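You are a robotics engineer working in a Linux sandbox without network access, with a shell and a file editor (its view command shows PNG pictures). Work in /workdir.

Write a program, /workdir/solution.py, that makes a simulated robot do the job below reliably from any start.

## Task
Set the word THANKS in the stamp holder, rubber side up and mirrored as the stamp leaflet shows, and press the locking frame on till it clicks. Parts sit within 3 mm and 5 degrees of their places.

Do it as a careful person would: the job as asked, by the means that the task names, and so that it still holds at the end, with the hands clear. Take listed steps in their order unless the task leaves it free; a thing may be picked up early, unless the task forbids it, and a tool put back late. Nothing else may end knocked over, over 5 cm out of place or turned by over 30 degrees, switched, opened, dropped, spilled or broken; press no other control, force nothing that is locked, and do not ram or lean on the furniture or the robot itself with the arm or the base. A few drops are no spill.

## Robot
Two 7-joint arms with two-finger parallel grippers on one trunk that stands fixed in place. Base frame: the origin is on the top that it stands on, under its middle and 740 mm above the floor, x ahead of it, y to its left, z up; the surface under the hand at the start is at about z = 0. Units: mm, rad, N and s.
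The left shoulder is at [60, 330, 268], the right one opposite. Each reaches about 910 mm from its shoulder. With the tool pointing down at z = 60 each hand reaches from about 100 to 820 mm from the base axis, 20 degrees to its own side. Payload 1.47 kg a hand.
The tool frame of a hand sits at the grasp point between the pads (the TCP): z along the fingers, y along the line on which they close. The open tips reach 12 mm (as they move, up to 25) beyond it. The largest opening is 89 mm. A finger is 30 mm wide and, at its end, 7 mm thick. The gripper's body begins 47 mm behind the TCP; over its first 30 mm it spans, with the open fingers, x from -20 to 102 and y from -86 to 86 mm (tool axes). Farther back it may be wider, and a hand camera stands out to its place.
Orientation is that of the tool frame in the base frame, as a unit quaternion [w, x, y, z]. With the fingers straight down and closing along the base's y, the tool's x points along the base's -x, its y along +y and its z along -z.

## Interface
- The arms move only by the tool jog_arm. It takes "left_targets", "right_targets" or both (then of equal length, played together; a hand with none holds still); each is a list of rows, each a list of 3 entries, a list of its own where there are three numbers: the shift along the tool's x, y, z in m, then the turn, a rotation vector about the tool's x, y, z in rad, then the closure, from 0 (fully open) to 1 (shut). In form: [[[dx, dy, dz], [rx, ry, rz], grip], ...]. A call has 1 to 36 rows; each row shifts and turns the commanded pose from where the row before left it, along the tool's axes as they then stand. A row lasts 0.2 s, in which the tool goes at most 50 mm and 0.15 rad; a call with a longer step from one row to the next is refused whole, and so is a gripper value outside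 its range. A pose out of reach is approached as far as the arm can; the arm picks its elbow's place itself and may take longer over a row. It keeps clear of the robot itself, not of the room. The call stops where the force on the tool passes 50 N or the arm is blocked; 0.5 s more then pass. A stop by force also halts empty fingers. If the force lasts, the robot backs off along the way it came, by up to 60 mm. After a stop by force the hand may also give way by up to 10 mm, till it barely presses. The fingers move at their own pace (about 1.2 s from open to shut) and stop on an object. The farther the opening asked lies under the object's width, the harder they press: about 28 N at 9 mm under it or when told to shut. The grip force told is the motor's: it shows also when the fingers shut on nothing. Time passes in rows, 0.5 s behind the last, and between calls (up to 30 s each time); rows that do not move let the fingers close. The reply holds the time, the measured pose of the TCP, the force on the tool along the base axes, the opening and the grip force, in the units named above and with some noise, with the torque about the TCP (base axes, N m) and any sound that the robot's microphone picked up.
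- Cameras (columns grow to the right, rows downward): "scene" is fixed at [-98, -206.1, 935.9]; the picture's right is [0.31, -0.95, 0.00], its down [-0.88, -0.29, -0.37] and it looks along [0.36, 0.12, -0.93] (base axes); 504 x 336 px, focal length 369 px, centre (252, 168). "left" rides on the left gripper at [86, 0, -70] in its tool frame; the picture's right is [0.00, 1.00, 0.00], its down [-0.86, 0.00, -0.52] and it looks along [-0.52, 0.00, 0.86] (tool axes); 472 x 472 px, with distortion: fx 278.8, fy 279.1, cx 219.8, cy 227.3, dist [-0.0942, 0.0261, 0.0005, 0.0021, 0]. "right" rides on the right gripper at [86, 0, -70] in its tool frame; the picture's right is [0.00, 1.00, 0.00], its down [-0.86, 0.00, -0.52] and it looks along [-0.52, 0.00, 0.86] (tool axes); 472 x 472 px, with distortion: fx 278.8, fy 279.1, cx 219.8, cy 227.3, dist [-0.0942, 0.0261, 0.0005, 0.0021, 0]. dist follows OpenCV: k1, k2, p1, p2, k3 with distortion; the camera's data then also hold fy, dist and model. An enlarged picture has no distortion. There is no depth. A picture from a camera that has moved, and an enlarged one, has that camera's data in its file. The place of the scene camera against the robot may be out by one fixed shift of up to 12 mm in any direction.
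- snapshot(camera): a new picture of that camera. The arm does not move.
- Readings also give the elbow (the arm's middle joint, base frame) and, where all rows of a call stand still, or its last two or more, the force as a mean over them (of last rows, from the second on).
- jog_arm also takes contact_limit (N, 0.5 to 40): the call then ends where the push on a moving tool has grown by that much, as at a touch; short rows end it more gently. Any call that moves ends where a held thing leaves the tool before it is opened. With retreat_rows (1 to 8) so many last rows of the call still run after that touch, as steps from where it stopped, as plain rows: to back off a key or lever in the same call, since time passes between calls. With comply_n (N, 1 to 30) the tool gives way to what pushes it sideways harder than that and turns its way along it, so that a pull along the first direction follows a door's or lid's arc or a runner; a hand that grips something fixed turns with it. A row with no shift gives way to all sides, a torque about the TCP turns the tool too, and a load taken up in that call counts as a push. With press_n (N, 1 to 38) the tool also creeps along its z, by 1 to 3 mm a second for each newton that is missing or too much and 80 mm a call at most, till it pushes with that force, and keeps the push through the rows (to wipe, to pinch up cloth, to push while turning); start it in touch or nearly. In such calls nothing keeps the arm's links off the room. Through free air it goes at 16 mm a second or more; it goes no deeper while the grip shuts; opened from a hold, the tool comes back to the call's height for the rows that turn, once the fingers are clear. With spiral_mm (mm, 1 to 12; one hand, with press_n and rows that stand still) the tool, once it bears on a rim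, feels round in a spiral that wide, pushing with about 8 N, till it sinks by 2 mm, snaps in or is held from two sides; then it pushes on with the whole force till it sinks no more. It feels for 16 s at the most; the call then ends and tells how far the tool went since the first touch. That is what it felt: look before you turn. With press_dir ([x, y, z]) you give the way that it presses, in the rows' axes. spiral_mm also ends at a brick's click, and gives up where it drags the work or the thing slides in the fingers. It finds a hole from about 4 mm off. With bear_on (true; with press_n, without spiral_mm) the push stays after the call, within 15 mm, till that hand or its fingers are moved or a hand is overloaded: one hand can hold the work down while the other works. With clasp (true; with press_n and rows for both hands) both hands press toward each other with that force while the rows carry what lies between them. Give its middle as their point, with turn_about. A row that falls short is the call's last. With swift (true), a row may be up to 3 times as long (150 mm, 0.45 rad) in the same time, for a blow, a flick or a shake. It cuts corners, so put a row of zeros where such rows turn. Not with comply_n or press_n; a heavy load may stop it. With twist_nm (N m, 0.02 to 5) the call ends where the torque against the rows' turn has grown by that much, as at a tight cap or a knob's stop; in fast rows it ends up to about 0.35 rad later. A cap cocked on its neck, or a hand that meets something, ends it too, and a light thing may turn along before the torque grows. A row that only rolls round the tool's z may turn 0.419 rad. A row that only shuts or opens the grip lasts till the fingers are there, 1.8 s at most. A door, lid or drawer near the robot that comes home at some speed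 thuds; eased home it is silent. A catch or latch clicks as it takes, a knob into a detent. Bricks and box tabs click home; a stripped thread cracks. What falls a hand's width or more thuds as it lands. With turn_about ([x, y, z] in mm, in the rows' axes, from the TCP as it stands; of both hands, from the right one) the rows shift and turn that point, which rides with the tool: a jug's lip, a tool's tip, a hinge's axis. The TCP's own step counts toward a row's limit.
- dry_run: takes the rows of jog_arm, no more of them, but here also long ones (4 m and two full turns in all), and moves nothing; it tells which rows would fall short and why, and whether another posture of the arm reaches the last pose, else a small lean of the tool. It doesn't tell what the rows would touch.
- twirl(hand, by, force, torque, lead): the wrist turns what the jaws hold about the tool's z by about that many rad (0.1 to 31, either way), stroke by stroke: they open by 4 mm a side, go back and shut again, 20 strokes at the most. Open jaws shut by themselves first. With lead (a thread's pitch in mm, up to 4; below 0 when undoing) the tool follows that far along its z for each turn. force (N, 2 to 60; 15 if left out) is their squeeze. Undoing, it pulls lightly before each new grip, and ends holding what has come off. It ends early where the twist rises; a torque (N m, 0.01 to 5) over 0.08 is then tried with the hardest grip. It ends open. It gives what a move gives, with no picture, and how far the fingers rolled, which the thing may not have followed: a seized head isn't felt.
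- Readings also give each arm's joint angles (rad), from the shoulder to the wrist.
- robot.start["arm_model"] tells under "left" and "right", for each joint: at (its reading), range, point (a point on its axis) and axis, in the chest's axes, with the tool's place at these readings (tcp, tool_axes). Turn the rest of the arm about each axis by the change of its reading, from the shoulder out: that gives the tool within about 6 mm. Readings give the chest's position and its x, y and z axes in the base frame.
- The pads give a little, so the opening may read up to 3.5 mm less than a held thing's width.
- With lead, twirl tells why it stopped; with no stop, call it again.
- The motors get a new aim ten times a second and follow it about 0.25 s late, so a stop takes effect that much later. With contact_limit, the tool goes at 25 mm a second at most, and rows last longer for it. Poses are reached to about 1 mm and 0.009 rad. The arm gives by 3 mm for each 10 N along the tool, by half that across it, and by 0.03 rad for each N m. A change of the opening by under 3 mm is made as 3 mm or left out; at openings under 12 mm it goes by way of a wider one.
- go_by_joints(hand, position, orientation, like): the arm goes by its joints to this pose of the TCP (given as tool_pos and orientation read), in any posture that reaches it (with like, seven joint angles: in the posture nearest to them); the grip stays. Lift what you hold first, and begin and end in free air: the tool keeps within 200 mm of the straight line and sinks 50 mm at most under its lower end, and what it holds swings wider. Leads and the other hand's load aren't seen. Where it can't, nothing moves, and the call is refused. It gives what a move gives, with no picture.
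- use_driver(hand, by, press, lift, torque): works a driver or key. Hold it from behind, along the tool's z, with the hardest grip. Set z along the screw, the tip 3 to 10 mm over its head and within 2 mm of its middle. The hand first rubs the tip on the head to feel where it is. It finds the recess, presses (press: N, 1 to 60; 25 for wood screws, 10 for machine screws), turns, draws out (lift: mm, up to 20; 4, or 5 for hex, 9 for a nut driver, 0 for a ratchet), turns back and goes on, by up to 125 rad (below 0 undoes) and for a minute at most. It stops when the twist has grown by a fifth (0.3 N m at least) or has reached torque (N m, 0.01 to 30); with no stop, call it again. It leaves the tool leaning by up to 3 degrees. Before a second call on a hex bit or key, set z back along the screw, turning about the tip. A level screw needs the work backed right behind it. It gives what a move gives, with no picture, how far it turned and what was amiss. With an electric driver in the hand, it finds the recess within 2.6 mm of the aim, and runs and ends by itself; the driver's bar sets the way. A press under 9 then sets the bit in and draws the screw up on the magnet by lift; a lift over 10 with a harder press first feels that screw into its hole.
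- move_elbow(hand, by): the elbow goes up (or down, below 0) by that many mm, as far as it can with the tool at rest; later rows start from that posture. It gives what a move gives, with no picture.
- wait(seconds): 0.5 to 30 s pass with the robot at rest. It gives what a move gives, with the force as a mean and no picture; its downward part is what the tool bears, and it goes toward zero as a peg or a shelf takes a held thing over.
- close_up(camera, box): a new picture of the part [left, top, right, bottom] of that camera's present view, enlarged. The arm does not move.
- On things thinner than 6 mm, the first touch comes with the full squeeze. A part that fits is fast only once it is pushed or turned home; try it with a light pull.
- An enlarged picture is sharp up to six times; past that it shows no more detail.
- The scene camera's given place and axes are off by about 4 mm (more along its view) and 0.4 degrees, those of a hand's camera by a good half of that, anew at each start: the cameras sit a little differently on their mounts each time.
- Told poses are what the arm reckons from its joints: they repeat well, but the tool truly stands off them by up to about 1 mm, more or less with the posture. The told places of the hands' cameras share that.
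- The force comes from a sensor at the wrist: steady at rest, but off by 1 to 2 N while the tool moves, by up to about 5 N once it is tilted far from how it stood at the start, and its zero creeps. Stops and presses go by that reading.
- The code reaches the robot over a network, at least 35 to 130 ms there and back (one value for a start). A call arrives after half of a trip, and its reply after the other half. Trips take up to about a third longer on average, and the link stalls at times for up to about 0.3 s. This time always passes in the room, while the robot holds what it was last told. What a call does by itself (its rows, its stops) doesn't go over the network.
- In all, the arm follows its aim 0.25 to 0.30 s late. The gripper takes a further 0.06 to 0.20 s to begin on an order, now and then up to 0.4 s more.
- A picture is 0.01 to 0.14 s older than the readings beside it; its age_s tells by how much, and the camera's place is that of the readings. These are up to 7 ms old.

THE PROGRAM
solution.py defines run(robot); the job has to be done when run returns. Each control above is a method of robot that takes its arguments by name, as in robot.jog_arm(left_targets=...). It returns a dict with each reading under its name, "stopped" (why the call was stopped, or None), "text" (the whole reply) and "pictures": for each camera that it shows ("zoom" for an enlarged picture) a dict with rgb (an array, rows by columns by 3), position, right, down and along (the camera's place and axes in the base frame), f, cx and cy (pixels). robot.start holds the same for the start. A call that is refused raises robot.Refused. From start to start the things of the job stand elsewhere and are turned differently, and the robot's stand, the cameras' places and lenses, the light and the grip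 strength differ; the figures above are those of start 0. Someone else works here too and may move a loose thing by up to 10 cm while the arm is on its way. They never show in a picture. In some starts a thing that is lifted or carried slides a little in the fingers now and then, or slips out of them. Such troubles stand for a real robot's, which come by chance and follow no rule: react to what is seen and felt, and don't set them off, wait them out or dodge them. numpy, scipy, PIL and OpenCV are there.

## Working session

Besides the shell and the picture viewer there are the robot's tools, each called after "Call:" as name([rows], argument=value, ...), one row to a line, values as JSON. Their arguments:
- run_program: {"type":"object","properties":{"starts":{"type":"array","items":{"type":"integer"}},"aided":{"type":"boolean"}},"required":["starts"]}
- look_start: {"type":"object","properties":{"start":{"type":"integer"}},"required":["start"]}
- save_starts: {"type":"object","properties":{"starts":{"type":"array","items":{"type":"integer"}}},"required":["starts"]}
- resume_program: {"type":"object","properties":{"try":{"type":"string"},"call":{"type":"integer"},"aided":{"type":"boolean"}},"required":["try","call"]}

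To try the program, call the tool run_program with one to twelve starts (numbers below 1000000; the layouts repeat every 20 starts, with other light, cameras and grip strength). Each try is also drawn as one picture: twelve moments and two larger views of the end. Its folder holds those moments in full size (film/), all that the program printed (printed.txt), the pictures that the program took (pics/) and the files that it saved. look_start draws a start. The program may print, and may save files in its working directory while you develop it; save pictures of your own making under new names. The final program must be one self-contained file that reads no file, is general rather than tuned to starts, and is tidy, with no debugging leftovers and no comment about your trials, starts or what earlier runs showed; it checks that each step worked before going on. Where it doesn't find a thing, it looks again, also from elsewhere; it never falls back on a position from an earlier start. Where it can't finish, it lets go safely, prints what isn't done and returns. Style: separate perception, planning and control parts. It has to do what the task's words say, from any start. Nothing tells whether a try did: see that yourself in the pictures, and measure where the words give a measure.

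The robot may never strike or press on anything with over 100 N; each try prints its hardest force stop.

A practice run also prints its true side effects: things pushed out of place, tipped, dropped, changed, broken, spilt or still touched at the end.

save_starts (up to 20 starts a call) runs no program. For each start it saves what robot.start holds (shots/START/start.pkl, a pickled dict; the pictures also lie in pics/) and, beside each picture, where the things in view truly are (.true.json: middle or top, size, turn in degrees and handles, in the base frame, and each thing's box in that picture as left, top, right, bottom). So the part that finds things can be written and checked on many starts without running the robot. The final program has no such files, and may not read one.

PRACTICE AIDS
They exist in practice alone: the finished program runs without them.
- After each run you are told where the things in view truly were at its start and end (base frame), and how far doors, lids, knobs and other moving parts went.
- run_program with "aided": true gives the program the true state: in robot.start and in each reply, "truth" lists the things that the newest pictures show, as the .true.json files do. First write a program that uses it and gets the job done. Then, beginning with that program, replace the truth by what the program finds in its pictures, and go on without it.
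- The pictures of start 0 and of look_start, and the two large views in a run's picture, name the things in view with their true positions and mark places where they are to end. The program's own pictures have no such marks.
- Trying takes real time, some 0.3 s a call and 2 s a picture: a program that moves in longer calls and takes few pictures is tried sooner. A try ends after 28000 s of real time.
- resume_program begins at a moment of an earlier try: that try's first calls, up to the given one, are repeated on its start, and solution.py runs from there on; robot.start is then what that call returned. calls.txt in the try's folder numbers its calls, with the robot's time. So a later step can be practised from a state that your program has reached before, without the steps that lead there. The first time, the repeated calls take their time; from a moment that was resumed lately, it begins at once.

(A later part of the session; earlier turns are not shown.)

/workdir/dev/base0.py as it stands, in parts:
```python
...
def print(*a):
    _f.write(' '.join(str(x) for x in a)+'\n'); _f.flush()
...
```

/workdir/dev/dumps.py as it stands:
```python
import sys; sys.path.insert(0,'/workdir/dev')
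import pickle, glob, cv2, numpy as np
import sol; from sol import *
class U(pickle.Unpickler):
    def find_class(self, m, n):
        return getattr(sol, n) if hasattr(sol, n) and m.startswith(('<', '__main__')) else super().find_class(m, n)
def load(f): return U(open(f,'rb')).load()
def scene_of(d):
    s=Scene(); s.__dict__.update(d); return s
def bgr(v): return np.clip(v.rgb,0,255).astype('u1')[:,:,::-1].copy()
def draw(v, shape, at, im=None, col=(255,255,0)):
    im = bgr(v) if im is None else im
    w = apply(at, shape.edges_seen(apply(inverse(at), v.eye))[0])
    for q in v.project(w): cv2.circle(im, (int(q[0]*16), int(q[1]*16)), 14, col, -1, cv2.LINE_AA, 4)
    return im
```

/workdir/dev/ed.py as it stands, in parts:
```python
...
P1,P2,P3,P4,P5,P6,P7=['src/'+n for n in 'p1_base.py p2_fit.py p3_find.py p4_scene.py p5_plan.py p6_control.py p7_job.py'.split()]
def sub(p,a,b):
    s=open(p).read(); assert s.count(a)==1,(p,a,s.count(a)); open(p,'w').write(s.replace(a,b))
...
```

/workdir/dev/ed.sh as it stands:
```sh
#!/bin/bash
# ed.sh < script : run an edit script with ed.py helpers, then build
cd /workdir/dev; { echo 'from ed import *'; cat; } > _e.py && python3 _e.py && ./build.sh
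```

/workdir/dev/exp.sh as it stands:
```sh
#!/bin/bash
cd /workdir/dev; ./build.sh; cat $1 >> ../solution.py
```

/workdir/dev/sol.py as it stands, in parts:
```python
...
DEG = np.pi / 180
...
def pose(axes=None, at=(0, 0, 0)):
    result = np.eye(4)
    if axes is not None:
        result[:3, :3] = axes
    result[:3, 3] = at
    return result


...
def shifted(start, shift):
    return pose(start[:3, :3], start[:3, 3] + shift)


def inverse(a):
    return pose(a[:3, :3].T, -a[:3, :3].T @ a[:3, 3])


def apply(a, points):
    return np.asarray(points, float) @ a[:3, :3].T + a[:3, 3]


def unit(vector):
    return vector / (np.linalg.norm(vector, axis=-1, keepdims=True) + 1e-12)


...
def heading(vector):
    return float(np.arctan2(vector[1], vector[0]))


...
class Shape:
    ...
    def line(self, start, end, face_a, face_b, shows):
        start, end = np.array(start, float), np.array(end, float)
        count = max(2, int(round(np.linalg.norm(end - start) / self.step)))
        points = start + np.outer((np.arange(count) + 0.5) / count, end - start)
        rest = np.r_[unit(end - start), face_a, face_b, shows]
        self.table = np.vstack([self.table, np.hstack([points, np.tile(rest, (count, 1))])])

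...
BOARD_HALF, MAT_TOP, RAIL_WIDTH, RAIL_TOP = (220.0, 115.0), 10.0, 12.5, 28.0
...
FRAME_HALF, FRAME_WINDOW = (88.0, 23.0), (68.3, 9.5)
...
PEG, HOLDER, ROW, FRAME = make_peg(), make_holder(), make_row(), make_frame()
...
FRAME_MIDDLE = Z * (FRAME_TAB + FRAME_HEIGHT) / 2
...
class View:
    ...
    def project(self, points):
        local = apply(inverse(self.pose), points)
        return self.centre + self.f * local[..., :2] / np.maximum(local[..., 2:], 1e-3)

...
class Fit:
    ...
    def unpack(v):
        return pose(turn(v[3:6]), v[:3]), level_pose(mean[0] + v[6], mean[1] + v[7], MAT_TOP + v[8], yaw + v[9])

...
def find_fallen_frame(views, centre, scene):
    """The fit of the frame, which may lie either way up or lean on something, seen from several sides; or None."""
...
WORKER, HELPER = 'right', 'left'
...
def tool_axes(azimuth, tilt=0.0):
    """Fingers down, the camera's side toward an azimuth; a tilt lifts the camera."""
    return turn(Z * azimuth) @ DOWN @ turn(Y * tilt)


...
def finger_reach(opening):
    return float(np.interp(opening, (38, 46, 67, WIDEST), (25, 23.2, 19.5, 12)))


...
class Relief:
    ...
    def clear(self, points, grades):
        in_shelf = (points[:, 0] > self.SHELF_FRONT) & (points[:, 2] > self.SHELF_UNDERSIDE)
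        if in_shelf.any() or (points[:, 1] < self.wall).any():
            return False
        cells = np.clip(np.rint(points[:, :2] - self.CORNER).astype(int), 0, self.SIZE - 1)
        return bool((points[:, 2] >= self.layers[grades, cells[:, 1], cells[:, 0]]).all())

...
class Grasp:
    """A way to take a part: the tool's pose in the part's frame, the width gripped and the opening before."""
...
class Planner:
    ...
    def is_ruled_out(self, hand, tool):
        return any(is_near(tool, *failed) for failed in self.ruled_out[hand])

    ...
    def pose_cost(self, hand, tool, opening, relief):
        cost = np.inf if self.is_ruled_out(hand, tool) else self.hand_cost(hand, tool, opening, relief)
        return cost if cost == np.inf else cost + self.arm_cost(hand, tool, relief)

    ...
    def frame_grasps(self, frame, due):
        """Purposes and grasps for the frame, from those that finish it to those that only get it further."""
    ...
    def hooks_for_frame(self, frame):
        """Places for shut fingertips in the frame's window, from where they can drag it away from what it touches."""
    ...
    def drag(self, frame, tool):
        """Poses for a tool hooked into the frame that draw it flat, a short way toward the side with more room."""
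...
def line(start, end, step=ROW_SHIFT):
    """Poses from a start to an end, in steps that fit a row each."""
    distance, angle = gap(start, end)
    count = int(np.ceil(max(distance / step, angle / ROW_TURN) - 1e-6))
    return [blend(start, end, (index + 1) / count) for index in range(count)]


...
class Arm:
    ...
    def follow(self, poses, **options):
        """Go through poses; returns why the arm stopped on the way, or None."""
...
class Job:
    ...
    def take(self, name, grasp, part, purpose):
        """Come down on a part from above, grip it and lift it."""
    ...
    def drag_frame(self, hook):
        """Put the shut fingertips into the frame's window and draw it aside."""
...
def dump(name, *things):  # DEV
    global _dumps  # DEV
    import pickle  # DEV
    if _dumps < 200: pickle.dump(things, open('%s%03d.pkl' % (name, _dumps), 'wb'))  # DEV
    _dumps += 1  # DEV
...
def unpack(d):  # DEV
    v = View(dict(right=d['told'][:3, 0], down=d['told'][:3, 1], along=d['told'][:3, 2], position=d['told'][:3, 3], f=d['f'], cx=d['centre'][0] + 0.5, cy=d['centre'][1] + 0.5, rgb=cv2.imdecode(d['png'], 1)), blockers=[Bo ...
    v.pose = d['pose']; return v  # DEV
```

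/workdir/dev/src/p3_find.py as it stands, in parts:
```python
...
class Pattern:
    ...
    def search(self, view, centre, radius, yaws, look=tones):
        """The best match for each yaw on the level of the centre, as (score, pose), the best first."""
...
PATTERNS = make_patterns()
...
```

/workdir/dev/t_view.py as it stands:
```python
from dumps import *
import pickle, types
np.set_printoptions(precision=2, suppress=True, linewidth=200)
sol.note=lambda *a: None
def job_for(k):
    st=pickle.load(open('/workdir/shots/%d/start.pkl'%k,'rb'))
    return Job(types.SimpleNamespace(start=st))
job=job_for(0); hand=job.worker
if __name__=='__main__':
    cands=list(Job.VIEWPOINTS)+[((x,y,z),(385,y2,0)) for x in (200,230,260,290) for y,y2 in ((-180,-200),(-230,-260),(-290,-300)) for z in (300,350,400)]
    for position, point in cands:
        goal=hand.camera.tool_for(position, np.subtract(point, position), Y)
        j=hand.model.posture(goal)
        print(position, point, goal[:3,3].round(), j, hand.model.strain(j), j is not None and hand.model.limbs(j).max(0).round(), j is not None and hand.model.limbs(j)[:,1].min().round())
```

```bash
cd /workdir; d=runs/057_start111; grep -v "^  jog\|^  swing" $d/log.txt | head -50 | cut -c1-220; ls $d | head -40; grep -n "def find_fallen_frame" -B45 -A40 dev/src/p3_find.py
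```

```text
bar 22.00 0.46 [212.2   48.39  32.  ]
  snap 0
holder False [210.18  47.82   9.14] [ -0.02  -0.02 -89.92] 0.44 212
  snap 1
holder True [206.    50.82   9.32] [  0.06   0.06 -91.04] 0.38 816
  snap 2
holder False [210.14  47.85   8.93] [  0.     0.02 -89.9 ] 0.45 243
  snap 3
holder True [208.88  50.82   9.31] [  0.03   0.01 -89.91] 0.38 816
bar 16.00 0.41 [206.21  53.72  26.  ]
  snap 4
frame [207.72  57.49  23.46] [-0. -0.  1.] 0.79 110 -11.10
bar 22.00 0.47 [ 101.94 -183.52   32.  ]
  snap 5
holder False [210.33  50.67  10.3 ] [  0.    0.  -89.9] 0.44 200
  snap 6
holder True [210.3   50.84   9.11] [  0.01  -0.03 -90.35] 0.28 747
  snap 7
holder False [  95.96 -183.53   10.05] [ -0.    -0.   -89.97] 0.40 25
  snap 8
holder True [ 101.94 -183.52   10.  ] [  0.   0. -84.] 0.00 0
bar 16.00 0.27 [206.27  55.71  26.  ]
bar 22.00 0.45 [211.71  39.51  32.  ]
  snap 9
holder False [209.79  41.05   9.38] [  0.04  -0.01 -89.86] 0.53 152
  snap 10
holder True [207.49  48.29  12.22] [ -0.15  -0.11 -91.01] 0.36 398
  snap 11
holder False [209.96  41.77   7.48] [ -0.01  -0.02 -89.91] 0.62 150
  snap 12
holder True [207.25  31.7   10.71] [ -0.2   -0.16 -90.91] 0.32 495
bar 16.00 0.31 [215.81 271.51  26.  ]
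bar 22.00 0.42 [365.57  11.72  32.  ]
  snap 13
holder False [214.62  53.16   9.86] [ -0.02   0.   -89.71] 0.62 85
  snap 14
holder True [203.81  50.89  10.13] [ -0.     0.   -92.33] 0.40 121
  snap 15
holder False [364.78  21.19  11.21] [  0.03   0.   -87.65] 0.22 60
  snap 16
holder True [365.57  11.72  10.  ] [  0.   0. -88.] 0.00 0
bar 16.00 0.33 [ 11.59 108.19  26.  ]
bar 22.00 0.46 [212.13  50.39  32.  ]
  snap 17
holder False [210.08  50.39   9.96] [  0.     0.   -89.94] 0.44 200
  snap 18
holder True [206.05  50.46  10.29] [  0.01   0.01 -91.06] 0.38 807
  snap 19
holder False [210.09  50.43   9.93] [  0.01   0.02 -89.94] 0.45 243
  snap 20
calls.txt
fallen000.pkl
film
film.png
log.txt
pics
printed.txt
snap000.jpg
snap001.jpg
snap002.jpg
snap003.jpg
snap004.jpg
snap005.jpg
snap006.jpg
snap007.jpg
snap008.jpg
snap009.jpg
snap010.jpg
snap011.jpg
snap012.jpg
snap013.jpg
snap014.jpg
snap015.jpg
snap016.jpg
snap017.jpg
snap018.jpg
snap019.jpg
snap020.jpg
snap021.jpg
snap022.jpg
snap023.jpg
snap024.jpg
snap025.jpg
snap026.jpg
snap027.jpg
snap028.jpg
snap029.jpg
snap030.jpg
snap031.jpg
snap032.jpg
309-        if scene.is_propped(last):
310-            consider(nudged, ANY_WAY, (2, 1.2, 0.8, 0.5))
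311-    if best_support() < 0.7:
312-        consider(blob.guesses(RESTS, levels), ON_LEVEL, (3, 2, 1.2, 0.6))
313-    if best_support() < 0.7:
314-        consider(by_edges(RESTS, levels), ON_LEVEL, (2, 1.2, 0.6))
315-    if best_rating() < 1.45 and best_support() < 0.82 and len(levels) > 1:
316-        consider(standing + blob.guesses(LEANING, [np.mean(levels)])[:24], ANY_WAY, (3, 2, 1.2, 0.8, 0.5), 0.15)
317-    if best_support() < 0.7:
318-        consider(by_edges(LEANING, [np.mean(levels)]), ANY_WAY, (2, 1.2, 0.8, 0.5), 0.15)
319-    note('  peg', letter, [(round(r, 2), round(f.support, 2), int(np.degrees(np.arccos(min(1, f.pose[2, 2]))))) for r, f in sorted(options, key=lambda o: -o[0])[:3]])  # DEV
320-    rating, fit = max(options, key=lambda option: option[0], default=(0.0, None))
321-    if rating > 0.95 or fit and fit.support > SURE_PEG and scene.peg_gap(fit.pose) > -6:
322-        return Fit(fit.pose, min(fit.support, rating - 0.45), fit.count)
323-    return None
324-
325-
326-def is_seated(view, letter, scene):
327-    """Whether a view shows a letter's peg at the bottom of its pocket and the right way round."""
328-    at, blockers = scene.holder @ seat(letter), scene.blockers([letter, BOARD])
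329-    fit = fit_pose([view], LETTERED[letter], at, (1, 1, 4, 0.05, 0.05, 0.05), (1.5, 1, 0.6, 0.4), blockers=blockers)
330-    head = pose(at=Z * PEG_HEIGHT)
331-    note('seated?', letter, apply(inverse(at @ head) @ fit.pose @ head, (0, 0, 0)), round(fit.support, 2))  # DEV
332-    in_place = is_near(fit.pose @ head, at @ head, 2.2, 4)
333-    return fit.support > 0.68 and in_place and not turned_round(view, letter, fit.pose)
334-
335-
336-def lies_flat(frame):
337-    return abs(frame[2, 2]) > np.cos(4 * DEG) and apply(frame, FRAME_MIDDLE)[2] < MAT_TOP + FRAME_HEIGHT
338-
339-
340-def face_up(frame):
341-    """A pose with the frame's plate in the same place, and with its z upward."""
342-    return frame if frame[2, 2] > 0 else frame @ FRAME_OVER
343-
344-
345-def frame_guesses(view, centre):
346-    """Poses of a tilted or level frame around the best match for it in a view."""
347-    _, seen = PATTERNS[FRAME].search(view, (*centre[:2], MAT_TOP + 18), 200, np.arange(-180, 0, 3) * DEG, look=grey)[0]
348-    spots = view.project(apply(seen, [(0, aside, 0) for aside in range(-18, 19, 6)]))
349-    middles = [middle for height in range(4, 61, 8) for middle in view.on_level(spots, height)]
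350-    tilts = [turn(Y * pitch * DEG) @ turn(X * roll * DEG) for pitch in range(-10, 11, 5) for roll in range(-90, 90, 10)]
351-    return [pose(seen[:3, :3] @ tilt, middle) @ pose(at=-FRAME_MIDDLE) for middle in middles for tilt in tilts]
352-
353-
354:def find_fallen_frame(views, centre, scene):
355-    """The fit of the frame, which may lie either way up or lean on something, seen from several sides; or None."""
356-    def lightness(view, guesses, offsets):
357-        points = np.array([(x, y, FRAME_MIDDLE[2], 1) for x in range(-60, 61, 12) for y in offsets])
358-        return sample(grey(view.smooth), view.project((guesses @ points.T).transpose(0, 2, 1)[..., :3])).mean(1)
359-
360-    def rating(fit):
361-        return fit.support - 0.03 * min(abs(scene.frame_gap(fit.pose)), 10)
362-
363-    guesses = np.array([guess for view in views for guess in frame_guesses(view, centre)])
364-    contrast = sum(lightness(view, guesses, (-20, -13, 13, 20)) - lightness(view, guesses, (-30, 0, 30))
365-                   for view in views)
366-    blockers = scene.blockers([FRAME, BOARD])
367-    fits = [fit_pose(views, FRAME, guess, ANY_WAY, (6, 4, 2.5, 1.5, 1), blockers=blockers)
368-            for guess in guesses[np.argsort(-contrast)[:12]]]
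369-    best = max(fits + [Fit(fit.pose @ FRAME_OVER, fit.support, fit.count) for fit in fits], key=rating)
370-    note('fallen', [(round(f.support, 2), f.count) for f in fits[:6]], apply(best.pose, FRAME_MIDDLE), best.pose[:3, 2], round(rating(best), 2), scene.frame_gap(best.pose))  # DEV
371-    return best if rating(best) > 0.55 and best.count > 300 else None
372-
373-
374-def find_held(views, shape, tool, part_in_tool, blockers):
375-    """The fit of a part between the fingers, which may have slid along them or swung about their line."""
376-    def slid(along_x, along_z, swing, across=0.0):
377-        return tool @ pose(turn(Y * swing), (along_x, across, 20 + along_z)) @ pose(at=(0, 0, -20)) @ part_in_tool
378-
379-    def promise(at):
380-        matches = match_edges(views[0], shape, at, 0.8, blockers)
381-        return np.minimum(matches.strength, 2 * EDGE_CLEAR).sum() / (len(matches.points) + 20)
382-
383-    def fitted(at):
384-        return fit_pose(views, shape, at, (3, 0.7, 3, 0.01, 0.1, 0.01), (0.9, 0.6, 0.4, 0.3), tool[:3, :3], blockers)
385-
386-    def rating(fit):
387-        distance, angle = gap(fit.pose, tool @ part_in_tool)
388-        return fit.support * fit.count / (fit.count + 10) - 0.01 * min(distance + 20 * angle, 6)
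389-
390-    nudges = [(0, 0, 0), (0, 0, 0, 0.6), (0, 0, 0, -0.6), (0.6, 0.5, 0), (-0.6, -0.5, 0), (0, 0, 0.04), (0, 0, -0.04)]
391-    fits = [fitted(slid(*nudge)) for nudge in nudges]
392-    if max(fit.support for fit in fits) < (0.68 if shape is FRAME else 0.86):
393-        swings = (0, -0.1, 0.1, -0.25, 0.25, -0.45, 0.45)
394-        slides = itertools.product(np.arange(-6, 7, 1.5), np.arange(-3, 10, 1.5), swings)
```

View /workdir/runs/057_start111/film.png

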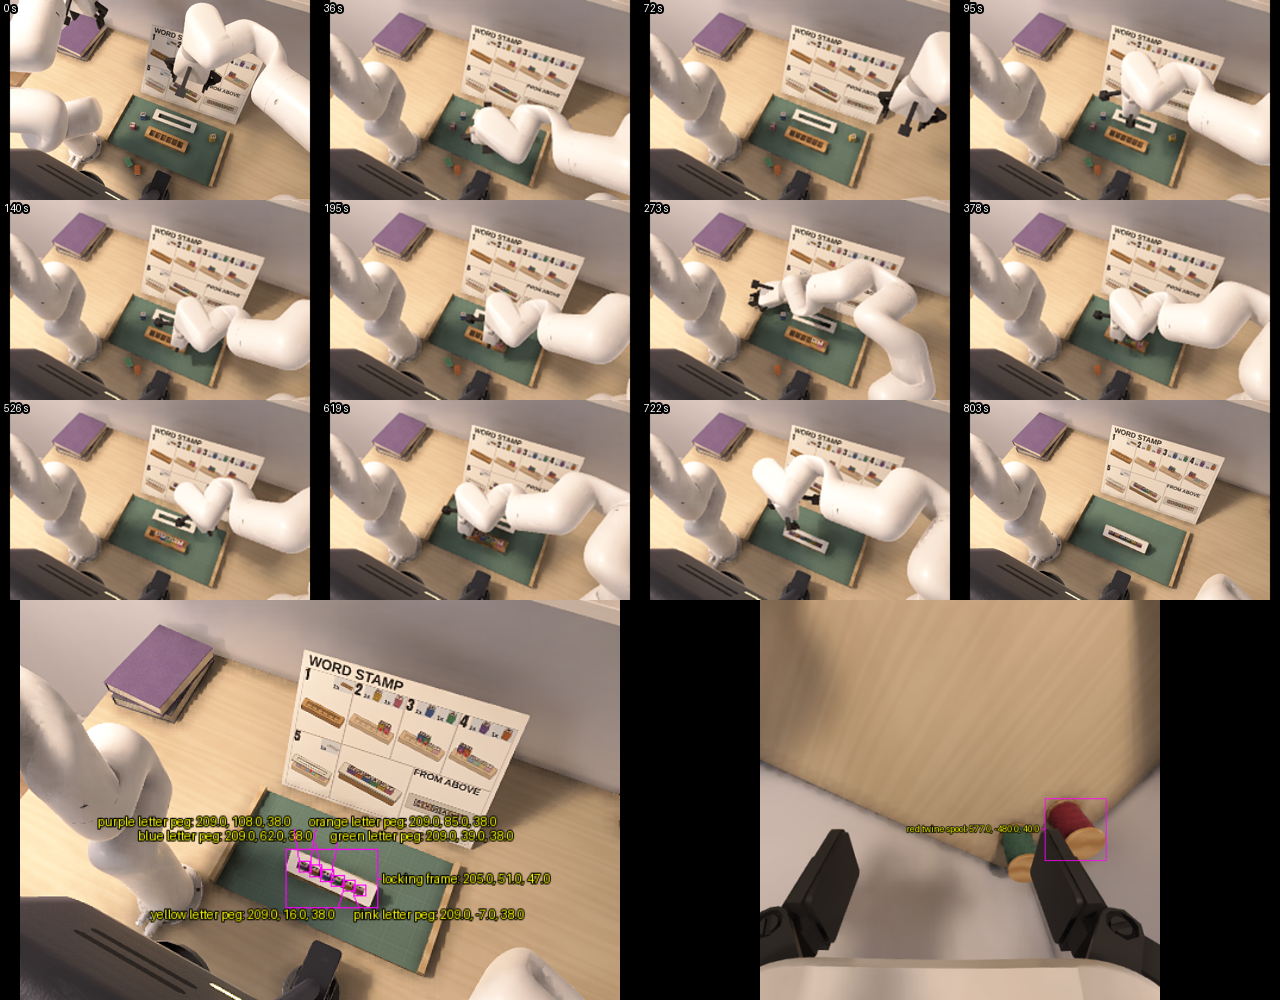

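```bash
cd /workdir; d=runs/057_start111; grep -v "^  jog\|^  swing\|snap\|^bar\|^holder" $d/log.txt | head -30 | cut -c1-260; ls $d | grep pkl
```

```text
frame [207.72  57.49  23.46] [-0. -0.  1.] 0.79 110 -11.10
frame [207.48  46.67  22.98] [-0. -0.  1.] 0.85 107 -11.60
fallen [(0.83, 1835), (0.8, 1847), (0.98, 1822), (0.98, 1822), (0.83, 1843), (0.8, 1863)] [203.06  50.72  50.38] [-0.72  0.01  0.69] 0.98 -0.05
MISHAP Mishap('no grasp was found for the frame')
frame [203.04  50.56  50.97] [-0.72  0.01  0.69] 0.97 534 -0.00
survey {} [210.21  49.98  10.49] 0
MISHAP Mishap('no grasp was found for the frame')
frame [202.99  50.81  51.12] [-0.72  0.02  0.69] 0.95 535 0.10
survey {} [210.17  50.33  10.21] 0
MISHAP Mishap('no grasp was found for the frame')
frame [203.13  50.84  50.37] [-0.72  0.01  0.69] 0.99 539 -3.00
survey {} [210.34  47.31  10.  ] 0
MISHAP Mishap('no grasp was found for the frame')
frame [202.56  50.47  51.01] [-0.72  0.02  0.69] 0.94 535 0.00
survey {} [209.73  49.93  10.43] 0
MISHAP Mishap('no grasp was found for the frame')
frame [203.    50.58  51.39] [-0.72  0.02  0.69] 0.94 533 0.20
survey {} [210.2   50.21  10.19] 0
MISHAP Mishap('no grasp was found for the frame')
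frame [202.97  50.89  50.5 ] [-0.72  0.01  0.69] 0.99 533 -0.40
survey {} [210.13  50.13  10.68] 0
MISHAP Mishap('no grasp was found for the frame')
frame [202.74  50.77  51.26] [-0.72  0.02  0.69] 0.95 540 -2.60
survey {} [210.    47.62   9.83] 0
MISHAP Mishap('no grasp was found for the frame')
fallen000.pkl
```

```bash
cd /workdir/dev; cat > t_tmp.py <<'E'
from dumps import *
views, centre, sc, truth = load('../runs/057_start111/fallen000.pkl')
views=[unpack(v) for v in views]; scene=scene_of(sc)
fit=find_fallen_frame(views, centre, scene)
pickle.dump((sc, fit.pose), open('/tmp/f.pkl','wb'))
ims=[]
for v in views:
    im=bgr(v); c=v.project(apply(fit.pose,FRAME_MIDDLE)).astype(int)
    ims.append(cv2.resize(cv2.getRectSubPix(im,(260,260),tuple(map(float,c))),(520,520),interpolation=cv2.INTER_CUBIC))
cv2.imwrite('/tmp/v.png', np.vstack([np.hstack(ims[:2]),np.hstack((ims+ims)[2:4])]))
print([t for t in truth if 'frame' in t['name']])
E
python t_tmp.py
```

```text
[{'name': 'locking frame', 'centre': [205.0, 51.0, 47.0], 'size': [176.0, 46.0, 16.0], 'yaw': -91.0, 'tilt': 46, 'foot_top_z': [25.0, 69.0]}]
```

View /tmp/v.png

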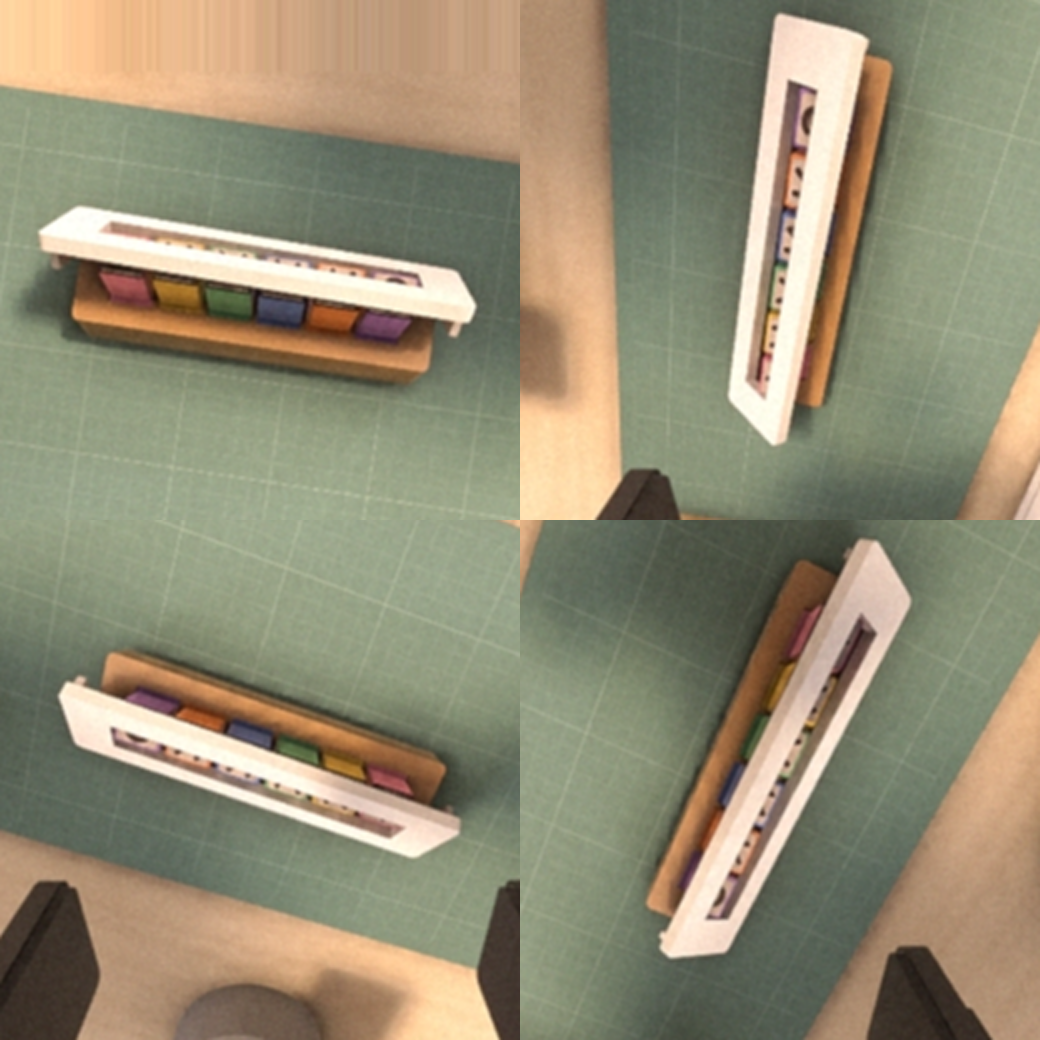

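```bash
cd /workdir/dev; ./ed.sh <<'E'
sub(P5, '''        yield 'drag', self.hooks_for_frame(frame)
''', '''        yield 'drag', self.hooks_for_frame(frame)
        yield 'nudge', self.nudges_for_frame(frame)
''')
sub(P5, '''    def frame_places(self, former, over):
''', '''    def nudges_for_frame(self, frame):
        """Places for shut fingertips behind the upper edge of a leaning frame, from where they can push it off."""
        relief, away = self.relief([FRAME]), downhill_across(frame)
        edge = apply(frame, FRAME_MIDDLE) - frame[:3, 1] * np.sign(frame[:3, 1] @ away) * FRAME_HALF[1]
        for depth, spin in itertools.product((11, 8, 5, 2), (-90 * DEG, 90 * DEG)):
            tool = pose(tool_axes(heading(away) + spin), edge - 15 * away + Z * (finger_reach(0) - depth))
            way = [tool, *self.nudge(frame, tool)]
            if not self.is_ruled_out(WORKER, tool) and np.isfinite([self.pose_cost(WORKER, at, 0, relief) for at in way]).all():
                yield Grasp(WORKER, inverse(frame) @ tool, 0, 0)

    @staticmethod
    def nudge(frame, tool):
        return line(tool, shifted(tool, 56 * downhill_across(frame)), 4)

    def frame_places(self, former, over):
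''')
sub(P5, '''            way = [tool, *self.nudge(frame, tool)]
            if not self.is_ruled_out(WORKER, tool) and np.isfinite([self.pose_cost(WORKER, at, 0, relief) for at in way]).all():
''', '''            cost = sum(self.pose_cost(WORKER, at, 0, relief) for at in [tool, *self.nudge(frame, tool)])
            if np.isfinite(cost):
''')
sub(P5, '''def squared(part_in_tool):
''', '''def downhill_across(frame):
    """The level direction from the frame's upper long side to its lower one."""
    return unit(frame[:3, 1] * (1, 1, 0)) * (-1 if frame[2, 1] > 0 else 1)


def squared(part_in_tool):
''')
sub(P7, '''                return self.drag_frame(grasp) if purpose == 'drag' else self.take(FRAME, grasp, scene.frame, purpose)
''', '''                if purpose in ('drag', 'nudge'):
                    return self.slide_frame(grasp, self.planner.drag if purpose == 'drag' else self.planner.nudge)
                return self.take(FRAME, grasp, scene.frame, purpose)
''')
sub(P7, '''    def drag_frame(self, hook):
        """Put the shut fingertips into the frame's window and draw it aside."""
        arm, frame = self.hands[hook.hand].arm, self.scene.frame
        tool = frame @ hook.tool
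''', '''    def slide_frame(self, hook, way):
        """Put the shut fingertips against the frame and move it aside along a way."""
        arm, frame = self.hands[hook.hand].arm, self.scene.frame
        tool = frame @ hook.tool
''')
sub(P7, "arm.follow(self.planner.drag(frame, tool), contact_limit=8)", "arm.follow(way(frame, tool), contact_limit=8)")
sub(P7, "where the fingers have no room for that, drag it clear.", "where the fingers have no room for that, slide it clear.")
E
cat > t_tmp.py <<'E'
from dumps import *
from t_view import job_for
sc, at = pickle.load(open('/tmp/f.pkl','rb'))
job = job_for(0); job.scene.__dict__.update(sc); job.scene.frame = at
for p, gs in job.planner.frame_grasps(at, False):
    gs = list(gs); print(p, len(gs), [(at @ g.tool)[:3,3].round(1) for g in gs[:4]])
E
python t_tmp.py; ./exp.sh x_tmp.py
```

```text
lay 0 []
drag 0 []
nudge 6 [array([234. ,  50.1,  84. ]), array([234. ,  50.1,  84. ]), array([234. ,  50.1,  87. ]), array([234. ,  50.1,  87. ])]
```

Call:
resume_program(try="056_start111", call=647, aided=true)

```text
start 111: the program ran to its end; ended at 1519 s after 807 calls; force stops 0; side effects: none; picture: runs/058_start111/film.png
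truly, at the start (base frame, mm): pink letter peg middle [206.0, 192.0, 28.0], turned 14.0 degrees; yellow letter peg middle [288.0, -112.0, 28.0], turned -58.0 degrees; green letter peg middle [73.0, 144.0, 11.0], turned -37.0 degrees; blue letter peg middle [263.0, 174.0, 28.0], turned 105.0 degrees; orange letter peg middle [60.0, 102.0, 11.0], turned 117.0 degrees; locking frame middle [295.0, 50.0, 18.0], turned -88.0 degrees; stamp leaflet middle [475.0, 34.0, 133.0], turned -87.0 degrees; stamp holder middle [209.0, 50.0, 21.0], turned -90.0 degrees; stamp project board middle [227.0, 50.0, 14.0], turned -90.0 degrees; purple scrapbook album middle [517.0, 625.0, 48.0], turned -95.0 degrees; grey scrapbook album middle [517.0, 625.0, 16.0], turned -87.0 degrees
truly, at the end (base frame, mm): pink letter peg middle [209.0, -7.0, 38.0], turned -90.0 degrees; yellow letter peg middle [209.0, 16.0, 38.0], turned -90.0 degrees; green letter peg middle [209.0, 39.0, 38.0], turned -90.0 degrees; blue letter peg middle [209.0, 62.0, 38.0], turned 90.0 degrees; orange letter peg middle [209.0, 86.0, 38.0], turned -90.0 degrees; purple letter peg middle [209.0, 108.0, 38.0], turned 90.0 degrees; locking frame middle [176.0, 52.0, 24.0], turned -93.0 degrees; red twine spool middle [577.0, -480.0, 40.0], turned 90.0 degrees
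Looking again: the frame was not found
Looking again: the frame was not found
Looking again: the frame was not found
Looking again: the frame was not found
Looking again: the frame was not found
Looking again: no grasp was found for the frame
Looking again: no grasp was found for the frame
Looking again: no grasp was found for the frame
Not done: the frame has not clicked on.
```

```bash
cd /workdir; d=runs/058_start111; grep -v "^  jog\|^  swing\|snap\|^bar\|^holder" $d/log.txt | head -70 | cut -c1-260; ls $d | grep pkl
```

```text
frame [207.8   58.41  22.82] [0. 0. 1.] 0.80 110 -11.70
frame [ 11.45 106.2   23.  ] [0. 0. 1.] 0.00 0 10.00
frame [207.43  46.67  22.98] [-0. -0.  1.] 0.85 107 -11.60
fallen [(0.83, 1851), (0.82, 1856), (0.98, 1827), (0.98, 1827), (0.83, 1849), (0.8, 1864)] [202.86  50.7   50.15] [ 0.72 -0.01 -0.69] 0.98 -0.03
hover frame nudge right [ -0.   -45.65  12.01] 0
frame [202.77  50.79  50.18] [ 0.72 -0.01 -0.69] 1.00 348 -0.10
HOOK [0.79 0.  ] [ -0.   -45.65  12.01]
frame [205.34  53.32  48.09] [ 0.76  0.06 -0.64] 0.41 365 -7.70
frame [177.84  51.52  27.36] [ 0. -0.  1.] 0.73 342 -8.20
survey {} [209.9   50.24  10.49] 1
frame [199.5   54.22  43.38] [ 0.58 -0.15 -0.8 ] 0.59 392 -9.30
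frame [178.39  51.45  25.88] [ 0.01 -0.    1.  ] 0.73 321 -9.70
survey {} [209.9   50.24  10.49] 1
frame [200.83  47.81  44.78] [ 0.75  0.03 -0.66] 0.43 271 -5.10
survey {} [209.9   50.24  10.49] 1
frame [201.86  48.4   50.2 ] [ 0.67 -0.07 -0.74] 0.48 78 -6.40
survey {} [209.9   50.24  10.49] 1
frame [205.39  40.17  54.95] [ 0.79 -0.27 -0.55] 0.42 366 -12.50
frame [177.95  51.69  24.61] [ 0.01 -0.    1.  ] 0.74 327 -11.00
survey {} [209.9   50.24  10.49] 1
fallen [(0.28, 1434), (0.26, 1415), (0.26, 1415), (0.25, 1418), (0.24, 1409), (0.26, 1405)] [409.29  64.55  47.89] [ 0.12 -0.09  0.99] -0.02 -27.26
fallen [(0.35, 2129), (0.34, 1408), (0.35, 2129), (0.35, 1385), (0.24, 1390), (0.37, 2107)] [ 254.69 -153.06   43.21] [-0.    0.79 -0.61] 0.26 -4.46
fallen [(0.1, 1353), (0.1, 1344), (0.1, 1383), (0.1, 1346), (0.1, 1356), (0.09, 1318)] [ 96.92 101.4   54.93] [0.05 0.45 0.89] -0.01 4.11
seated? T [-0.13  0.2   0.23] 0.92
seated? H [-0.38 -0.16  0.69] 0.86
seated? A [-0.14 -0.02  0.46] 0.94
seated? N [-0.14  0.01  0.34] 0.95
seated? K [-0.05  0.05  0.43] 0.95
seated? S [ 0.46 -0.06  0.37] 0.97
MISHAP Mishap('the frame was not found')
frame [177.7   51.24  28.75] [0. 0. 1.] 0.67 382 -6.60
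survey {} [209.91  50.3   10.11] 1
frame [178.14  51.54  24.27] [0.01 0.   1.  ] 0.73 325 -11.20
survey {} [209.91  50.3   10.11] 1
survey {} [209.91  50.3   10.11] 1
survey {} [209.91  50.3   10.11] 1
frame [177.6   51.63  26.04] [ 0.01 -0.    1.  ] 0.65 371 -9.50
survey {} [209.91  50.3   10.11] 1
fallen [(0.26, 1403), (0.25, 1413), (0.25, 1389), (0.23, 1403), (0.25, 1405), (0.23, 1409)] [406.1   57.85  51.18] [ 0.04 -0.05  1.  ] -0.04 -25.41
fallen [(0.31, 1320), (0.34, 1407), (0.26, 2119), (0.4, 1874), (0.33, 1403), (0.29, 1391)] [ 239.05 -163.64    4.34] [-0.    0.99  0.12] 0.10 -18.87
fallen [(0.08, 1323), (0.06, 1408), (0.09, 1314), (0.09, 1366), (0.06, 1407), (0.08, 1377)] [ 97.21 107.53  58.55] [-0.02  0.86  0.52] -0.05 4.53
MISHAP Mishap('the frame was not found')
frame [177.51  50.82  26.19] [ 0. -0.  1.] 0.70 344 -9.30
survey {} [209.8   50.32  10.22] 1
frame [177.75  60.99  18.5 ] [ 0. -0.  1.] 0.47 327 -11.40
survey {} [209.8   50.32  10.22] 1
survey {} [209.8   50.32  10.22] 1
survey {} [209.8   50.32  10.22] 1
frame [177.66  51.61  25.17] [ 0.01 -0.    1.  ] 0.74 321 -10.40
survey {} [209.8   50.32  10.22] 1
fallen [(0.26, 1424), (0.27, 1436), (0.26, 1423), (0.26, 1414), (0.25, 1423), (0.25, 1406)] [410.89  64.88  46.5 ] [ 0.08 -0.08  0.99] -0.02 -28.41
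fallen [(0.39, 2030), (0.33, 2112), (0.34, 2134), (0.35, 2114), (0.34, 2120), (0.27, 2128)] [ 250.03 -152.98   43.9 ] [-0.    0.79 -0.61] 0.28 -3.91
fallen [(0.01, 1096), (0.01, 1103), (0.01, 1066), (0.01, 1129), (0.01, 1116), (0.09, 922)] [ 34.73 236.16  39.37] [ 0.43 -0.89  0.13] 0.06 -1.87
MISHAP Mishap('the frame was not found')
frame [177.81  51.44  22.79] [ 0.01 -0.    1.  ] 0.75 344 -12.30
survey {} [210.25  50.32   9.9 ] 1
survey {} [210.25  50.32   9.9 ] 1
frame [148.04 106.41  24.22] [0. 0. 1.] 0.29 174 1.20
survey {} [210.25  50.32   9.9 ] 1
survey {} [210.25  50.32   9.9 ] 1
frame [178.54  54.78  25.31] [0. 0. 1.] 0.48 326 -9.70
survey {} [210.25  50.32   9.9 ] 1
fallen [(0.26, 1420), (0.26, 1416), (0.27, 1436), (0.25, 1416), (0.25, 1422), (0.24, 1411)] [409.63  64.47  47.51] [ 0.1  -0.1   0.99] -0.03 -27.11
fallen [(0.35, 2112), (0.39, 2030), (0.36, 2114), (0.27, 2128), (0.35, 2111), (0.35, 2120)] [ 252.2  -153.05   43.37] [-0.    0.79 -0.61] 0.26 -4.13
fallen [(0.08, 1367), (0.08, 1329), (0.09, 1304), (0.08, 1305), (0.07, 1377), (0.07, 1310)] [79.99 95.83 28.47] [-0.04  0.37  0.93] 0.03 2.01
MISHAP Mishap('the frame was not found')
frame [169.7   51.79  24.17] [-0.01 -0.    1.  ] 0.40 444 -9.30
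survey {} [209.61  50.41  10.15] 1
frame [177.6   51.82  31.74] [-0. -0.  1.] 0.54 438 -3.70
survey {} [209.61  50.41  10.15] 1
fallen000.pkl
fallen001.pkl
fallen002.pkl
fallen003.pkl
fallen004.pkl
fallen005.pkl
fallen006.pkl
fallen007.pkl
fallen008.pkl
fallen009.pkl
fallen010.pkl
fallen011.pkl
fallen012.pkl
fallen013.pkl
fallen014.pkl
fallen015.pkl
fallen016.pkl
```

```bash
cd /workdir/dev; cat > t_tmp.py <<'E'
from dumps import *
views, centre, sc, truth = load('../runs/058_start111/fallen001.pkl')
views=[unpack(v) for v in views]; scene=scene_of(sc)
ims=[]
for v in views:
    im=bgr(v)
    r = PATTERNS[FRAME].search(v, (*centre[:2], MAT_TOP + 18), 200, np.arange(-180, 0, 3) * DEG, look=grey)
    print([(round(s,2), at[:3,3].round(), round(heading(at[:3,0])/DEG)) for s,at in r[:4]])
    ims.append(cv2.resize(im,(520,520),interpolation=cv2.INTER_AREA))
cv2.imwrite('/tmp/v.png', np.vstack([np.hstack(ims[:2]),np.hstack((ims+ims)[2:4])]))
print([t for t in truth if 'frame' in t['name']])
E
python t_tmp.py; sed -n 1,150p src/p3_find.py
```

```text
[(0.36, array([447.,  66.,  28.]), -99), (0.35, array([447.,  66.,  28.]), -96), (0.34, array([371.,  71.,  28.]), -87), (0.34, array([ 28., 164.,  28.]), -171)]
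[(0.51, array([427.,  54.,  28.]), -102), (0.48, array([427.,  53.,  28.]), -99), (0.46, array([427.,  53.,  28.]), -105), (0.45, array([197.,  28.,  28.]), -93)]
[(0.37, array([428., 145.,  28.]), -165), (0.37, array([427., 144.,  28.]), -168), (0.35, array([506.,  36.,  28.]), -144), (0.35, array([426., 145.,  28.]), -162)]
[(0.37, array([425.,  66.,  28.]), -99), (0.36, array([166.,  53.,  28.]), -93), (0.36, array([426.,  68.,  28.]), -102), (0.34, array([422.,  63.,  28.]), -96)]
[{'name': 'locking frame', 'centre': [176.0, 52.0, 24.0], 'size': [176.0, 46.0, 16.0], 'yaw': -93.0, 'tilt': 38, 'foot_top_z': [4.0, 45.0]}]


def tones(rgb):
    """Lightness and two colour differences, in which a colour cast is a mere offset."""
    red, green, blue = np.moveaxis(np.log(np.asarray(rgb, np.float32) + 6), -1, 0)
    return np.stack([0.15 * (red + green + blue), red - green, (red + green - 2 * blue) * 0.577], -1)


class Pattern:
    """What something flat looks like from above, drawn in its own frame."""

    def __init__(self, half, step, colour):
        self.step = step
        self.half = np.round(np.divide(half, step)).astype(int)
        self.fine = np.full((*(8 * (2 * self.half[::-1] + 1)), 3), colour, np.uint8)

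    def spot(self, point):
        return tuple(np.round(8 * (np.divide(point, self.step) + self.half + 0.5) - 0.5).astype(int).tolist())

    def patch(self, half, colour, middle=(0, 0)):
        cv2.rectangle(self.fine, self.spot(np.subtract(middle, half)), self.spot(np.add(middle, half)), colour, -1)
        return self

    def strokes(self, lines, width, colour):
        for line in lines:
            spots = np.array([self.spot(point) for point in line])
            cv2.polylines(self.fine, [spots], False, colour, round(8 * width / self.step))
        return self

    def search(self, view, centre, radius, yaws, look=tones):
        """The best match for each yaw on the level of the centre, as (score, pose), the best first."""
        drawn = look(cv2.GaussianBlur(cv2.resize(self.fine, None, fx=1 / 8, fy=1 / 8, interpolation=cv2.INTER_AREA),
                                      (0, 0), 0.6))
        image = look(cv2.GaussianBlur(view.rgb, (0, 0), max(0.5, 0.5 * self.step * view.scale(centre))))
        margin = int(radius / self.step)
        reach = self.half + margin
        results = []
        for yaw in yaws:
            frame = level_pose(*centre, yaw)
            scores = cv2.matchTemplate(view.flattened(image, frame, reach, self.step), drawn, cv2.TM_CCOEFF_NORMED)
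            _, score, _, spot = cv2.minMaxLoc(np.nan_to_num(scores))
            results.append((score, frame @ pose(at=(*((np.array(spot) - margin) * self.step), 0))))
        return sorted(results, key=lambda result: -result[0])


def holder_pattern(seated):
    pattern = Pattern(np.add(HOLDER_HALF, 9), 2, MAT_COLOUR).patch(HOLDER_HALF, WOOD_COLOUR)
    for index, letter in enumerate(WORD):
        pattern.patch(POCKET_HALF, HEAD_COLOUR if letter in seated else POCKET_COLOUR, (pocket_x(index), 0))
    return pattern


def make_patterns():
    mat_half = (BOARD_HALF[0] - RAIL_WIDTH, BOARD_HALF[1])
    patterns = {
        BOARD: Pattern(np.add(mat_half, 16), 4, TABLE_COLOUR).patch(mat_half, MAT_COLOUR),
        FRAME: Pattern(np.add(FRAME_HALF, 9), 2, MAT_COLOUR).patch(FRAME_HALF, PAPER_COLOUR)
        .patch(FRAME_WINDOW, MAT_COLOUR),
        LEAFLET: Pattern((LEAFLET_HALF_WIDTH + 30, 18), 3, TABLE_COLOUR)
        .patch((LEAFLET_HALF_WIDTH, 20), PAPER_COLOUR, (0, 20)),
    }
    for letter, lines in STROKES.items():
        patterns[letter] = (Pattern(PEG_BODY, 0.5, (100,) * 3).patch(PEG_PAD, PAPER_COLOUR)
                            .strokes(lines, STROKE_WIDTH, (55,) * 3))
    return patterns


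PATTERNS = make_patterns()


def find_board(view, centre):
    """The board's pose, with its y pointing away from the robot."""
    score, at = PATTERNS[BOARD].search(view, (*centre, MAT_TOP), 260, np.arange(-126, -53, 3) * DEG)[0]
    if score < 0.3:
        return None
    return fit_pose([view], BOARD, shifted(at, -Z * MAT_TOP), reaches=(8, 5, 3)).pose


def white_balance(view, board):
    """The gains that give the mat its own colour."""
    grid = np.stack(np.meshgrid(np.arange(-190, 191, 8), np.arange(-100, 101, 8), [MAT_TOP]), -1).reshape(-1, 3)
    points = apply(board, grid)
    return MAT_COLOUR / np.median(sample(view.smooth, view.project(points[view.shows(points)])[None])[0], axis=0)


def yellowness(rgb):
    return tones(rgb)[..., 1:] @ np.float32([-1, 1])


def find_leaflet(view, board):
    yaws = heading(board[:3, 0]) + np.arange(-20, 21) * DEG
    centre = apply(board, (0, BOARD_HALF[1] + 90, 0))
    score, at = PATTERNS[LEAFLET].search(view, centre, 190, yaws, look=yellowness)[0]
    return at if score > 0.4 else None


def find_bar(view, pattern, height, board):
    """The holder's or the frame's rough pose on the mat, from a view of the whole board; or None."""
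    score, at = pattern.search(view, (*board[:2, 3], MAT_TOP + height), 220, np.arange(-180, 0, 4) * DEG)[0]
    note('bar', height, score, at[:3, 3])  # DEV
    return shifted(at, -Z * height) if score > 0.35 else None


def track(views, shape, last, blockers=(), freedom=ON_LEVEL, enough=0.92):
    """The fit of something that lies within some millimetres of a pose."""
    best = fit_pose(views, shape, last, freedom, (1.5, 0.8, 0.5), blockers=blockers)
    for nudge in sorted(itertools.product(range(-9, 10, 3), (-4, 0, 4), [0]), key=np.linalg.norm):
        if best.support > enough or best.count == 0:
            break
        fit = fit_pose(views, shape, last @ pose(at=nudge), freedom, (4, 2.5, 1.5, 0.8, 0.5), blockers=blockers)
        best = max(best, fit, key=lambda option: option.support)
    return best


def paint_map(view, letter, slack=1.0):
    """How much each pixel looks like the paint of a letter's peg, from 0 to 1."""
    hue, leeway, pale, full = PAINTS[letter]
    _, a, b = np.moveaxis(tones(view.smooth), -1, 0)
    off = np.abs(wrap(np.arctan2(b, a) - hue * DEG)) / (slack * leeway * DEG)
    saturation = np.hypot(a, b) * np.interp(view.smooth[..., 1], (168, 192), (1, 1.8))  # highlights are washed out
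    bright = np.clip((view.smooth.max(-1) - 20) / 15, 0, 1)
    return np.clip(3 - 3 * off, 0, 1) * np.clip((saturation - pale) / (full - pale), 0, 1) * bright


def paint_spots(view, letter, level, allowed, count=8):
    """Places on a level where a view shows a peg's paint, as (amount, point), the likeliest first."""
    size = 9 * view.scale(view.on_level(view.size / 2, level))
    amount = cv2.GaussianBlur(paint_map(view, letter).astype(np.float32), (0, 0), size)
    peaks = np.argwhere((amount >= cv2.dilate(amount, np.ones((int(2 * size) | 1,) * 2))) & (amount > 0.015))
    points = view.on_level(peaks[:, ::-1], level)
    keep = view.shows(points, 0) & allowed(points)
    return sorted(zip(amount[tuple(peaks.T)][keep], points[keep]), key=lambda spot: -spot[0])[:count]


def resting(axes, point, level):
    """A peg turned in a given way that rests on a level, with its middle over a point."""
    at = pose(axes, np.r_[point[:2], 0] - axes @ PEG_MIDDLE)
    return shifted(at, Z * (level - lowest_of(at)))


def lowest_of(peg):
    return apply(peg, PEG_CORNERS)[:, 2].min()


def middle_of(peg):
    return apply(peg, PEG_MIDDLE)


def stands(peg):
    return peg[2, 2] > np.cos(12 * DEG)
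```

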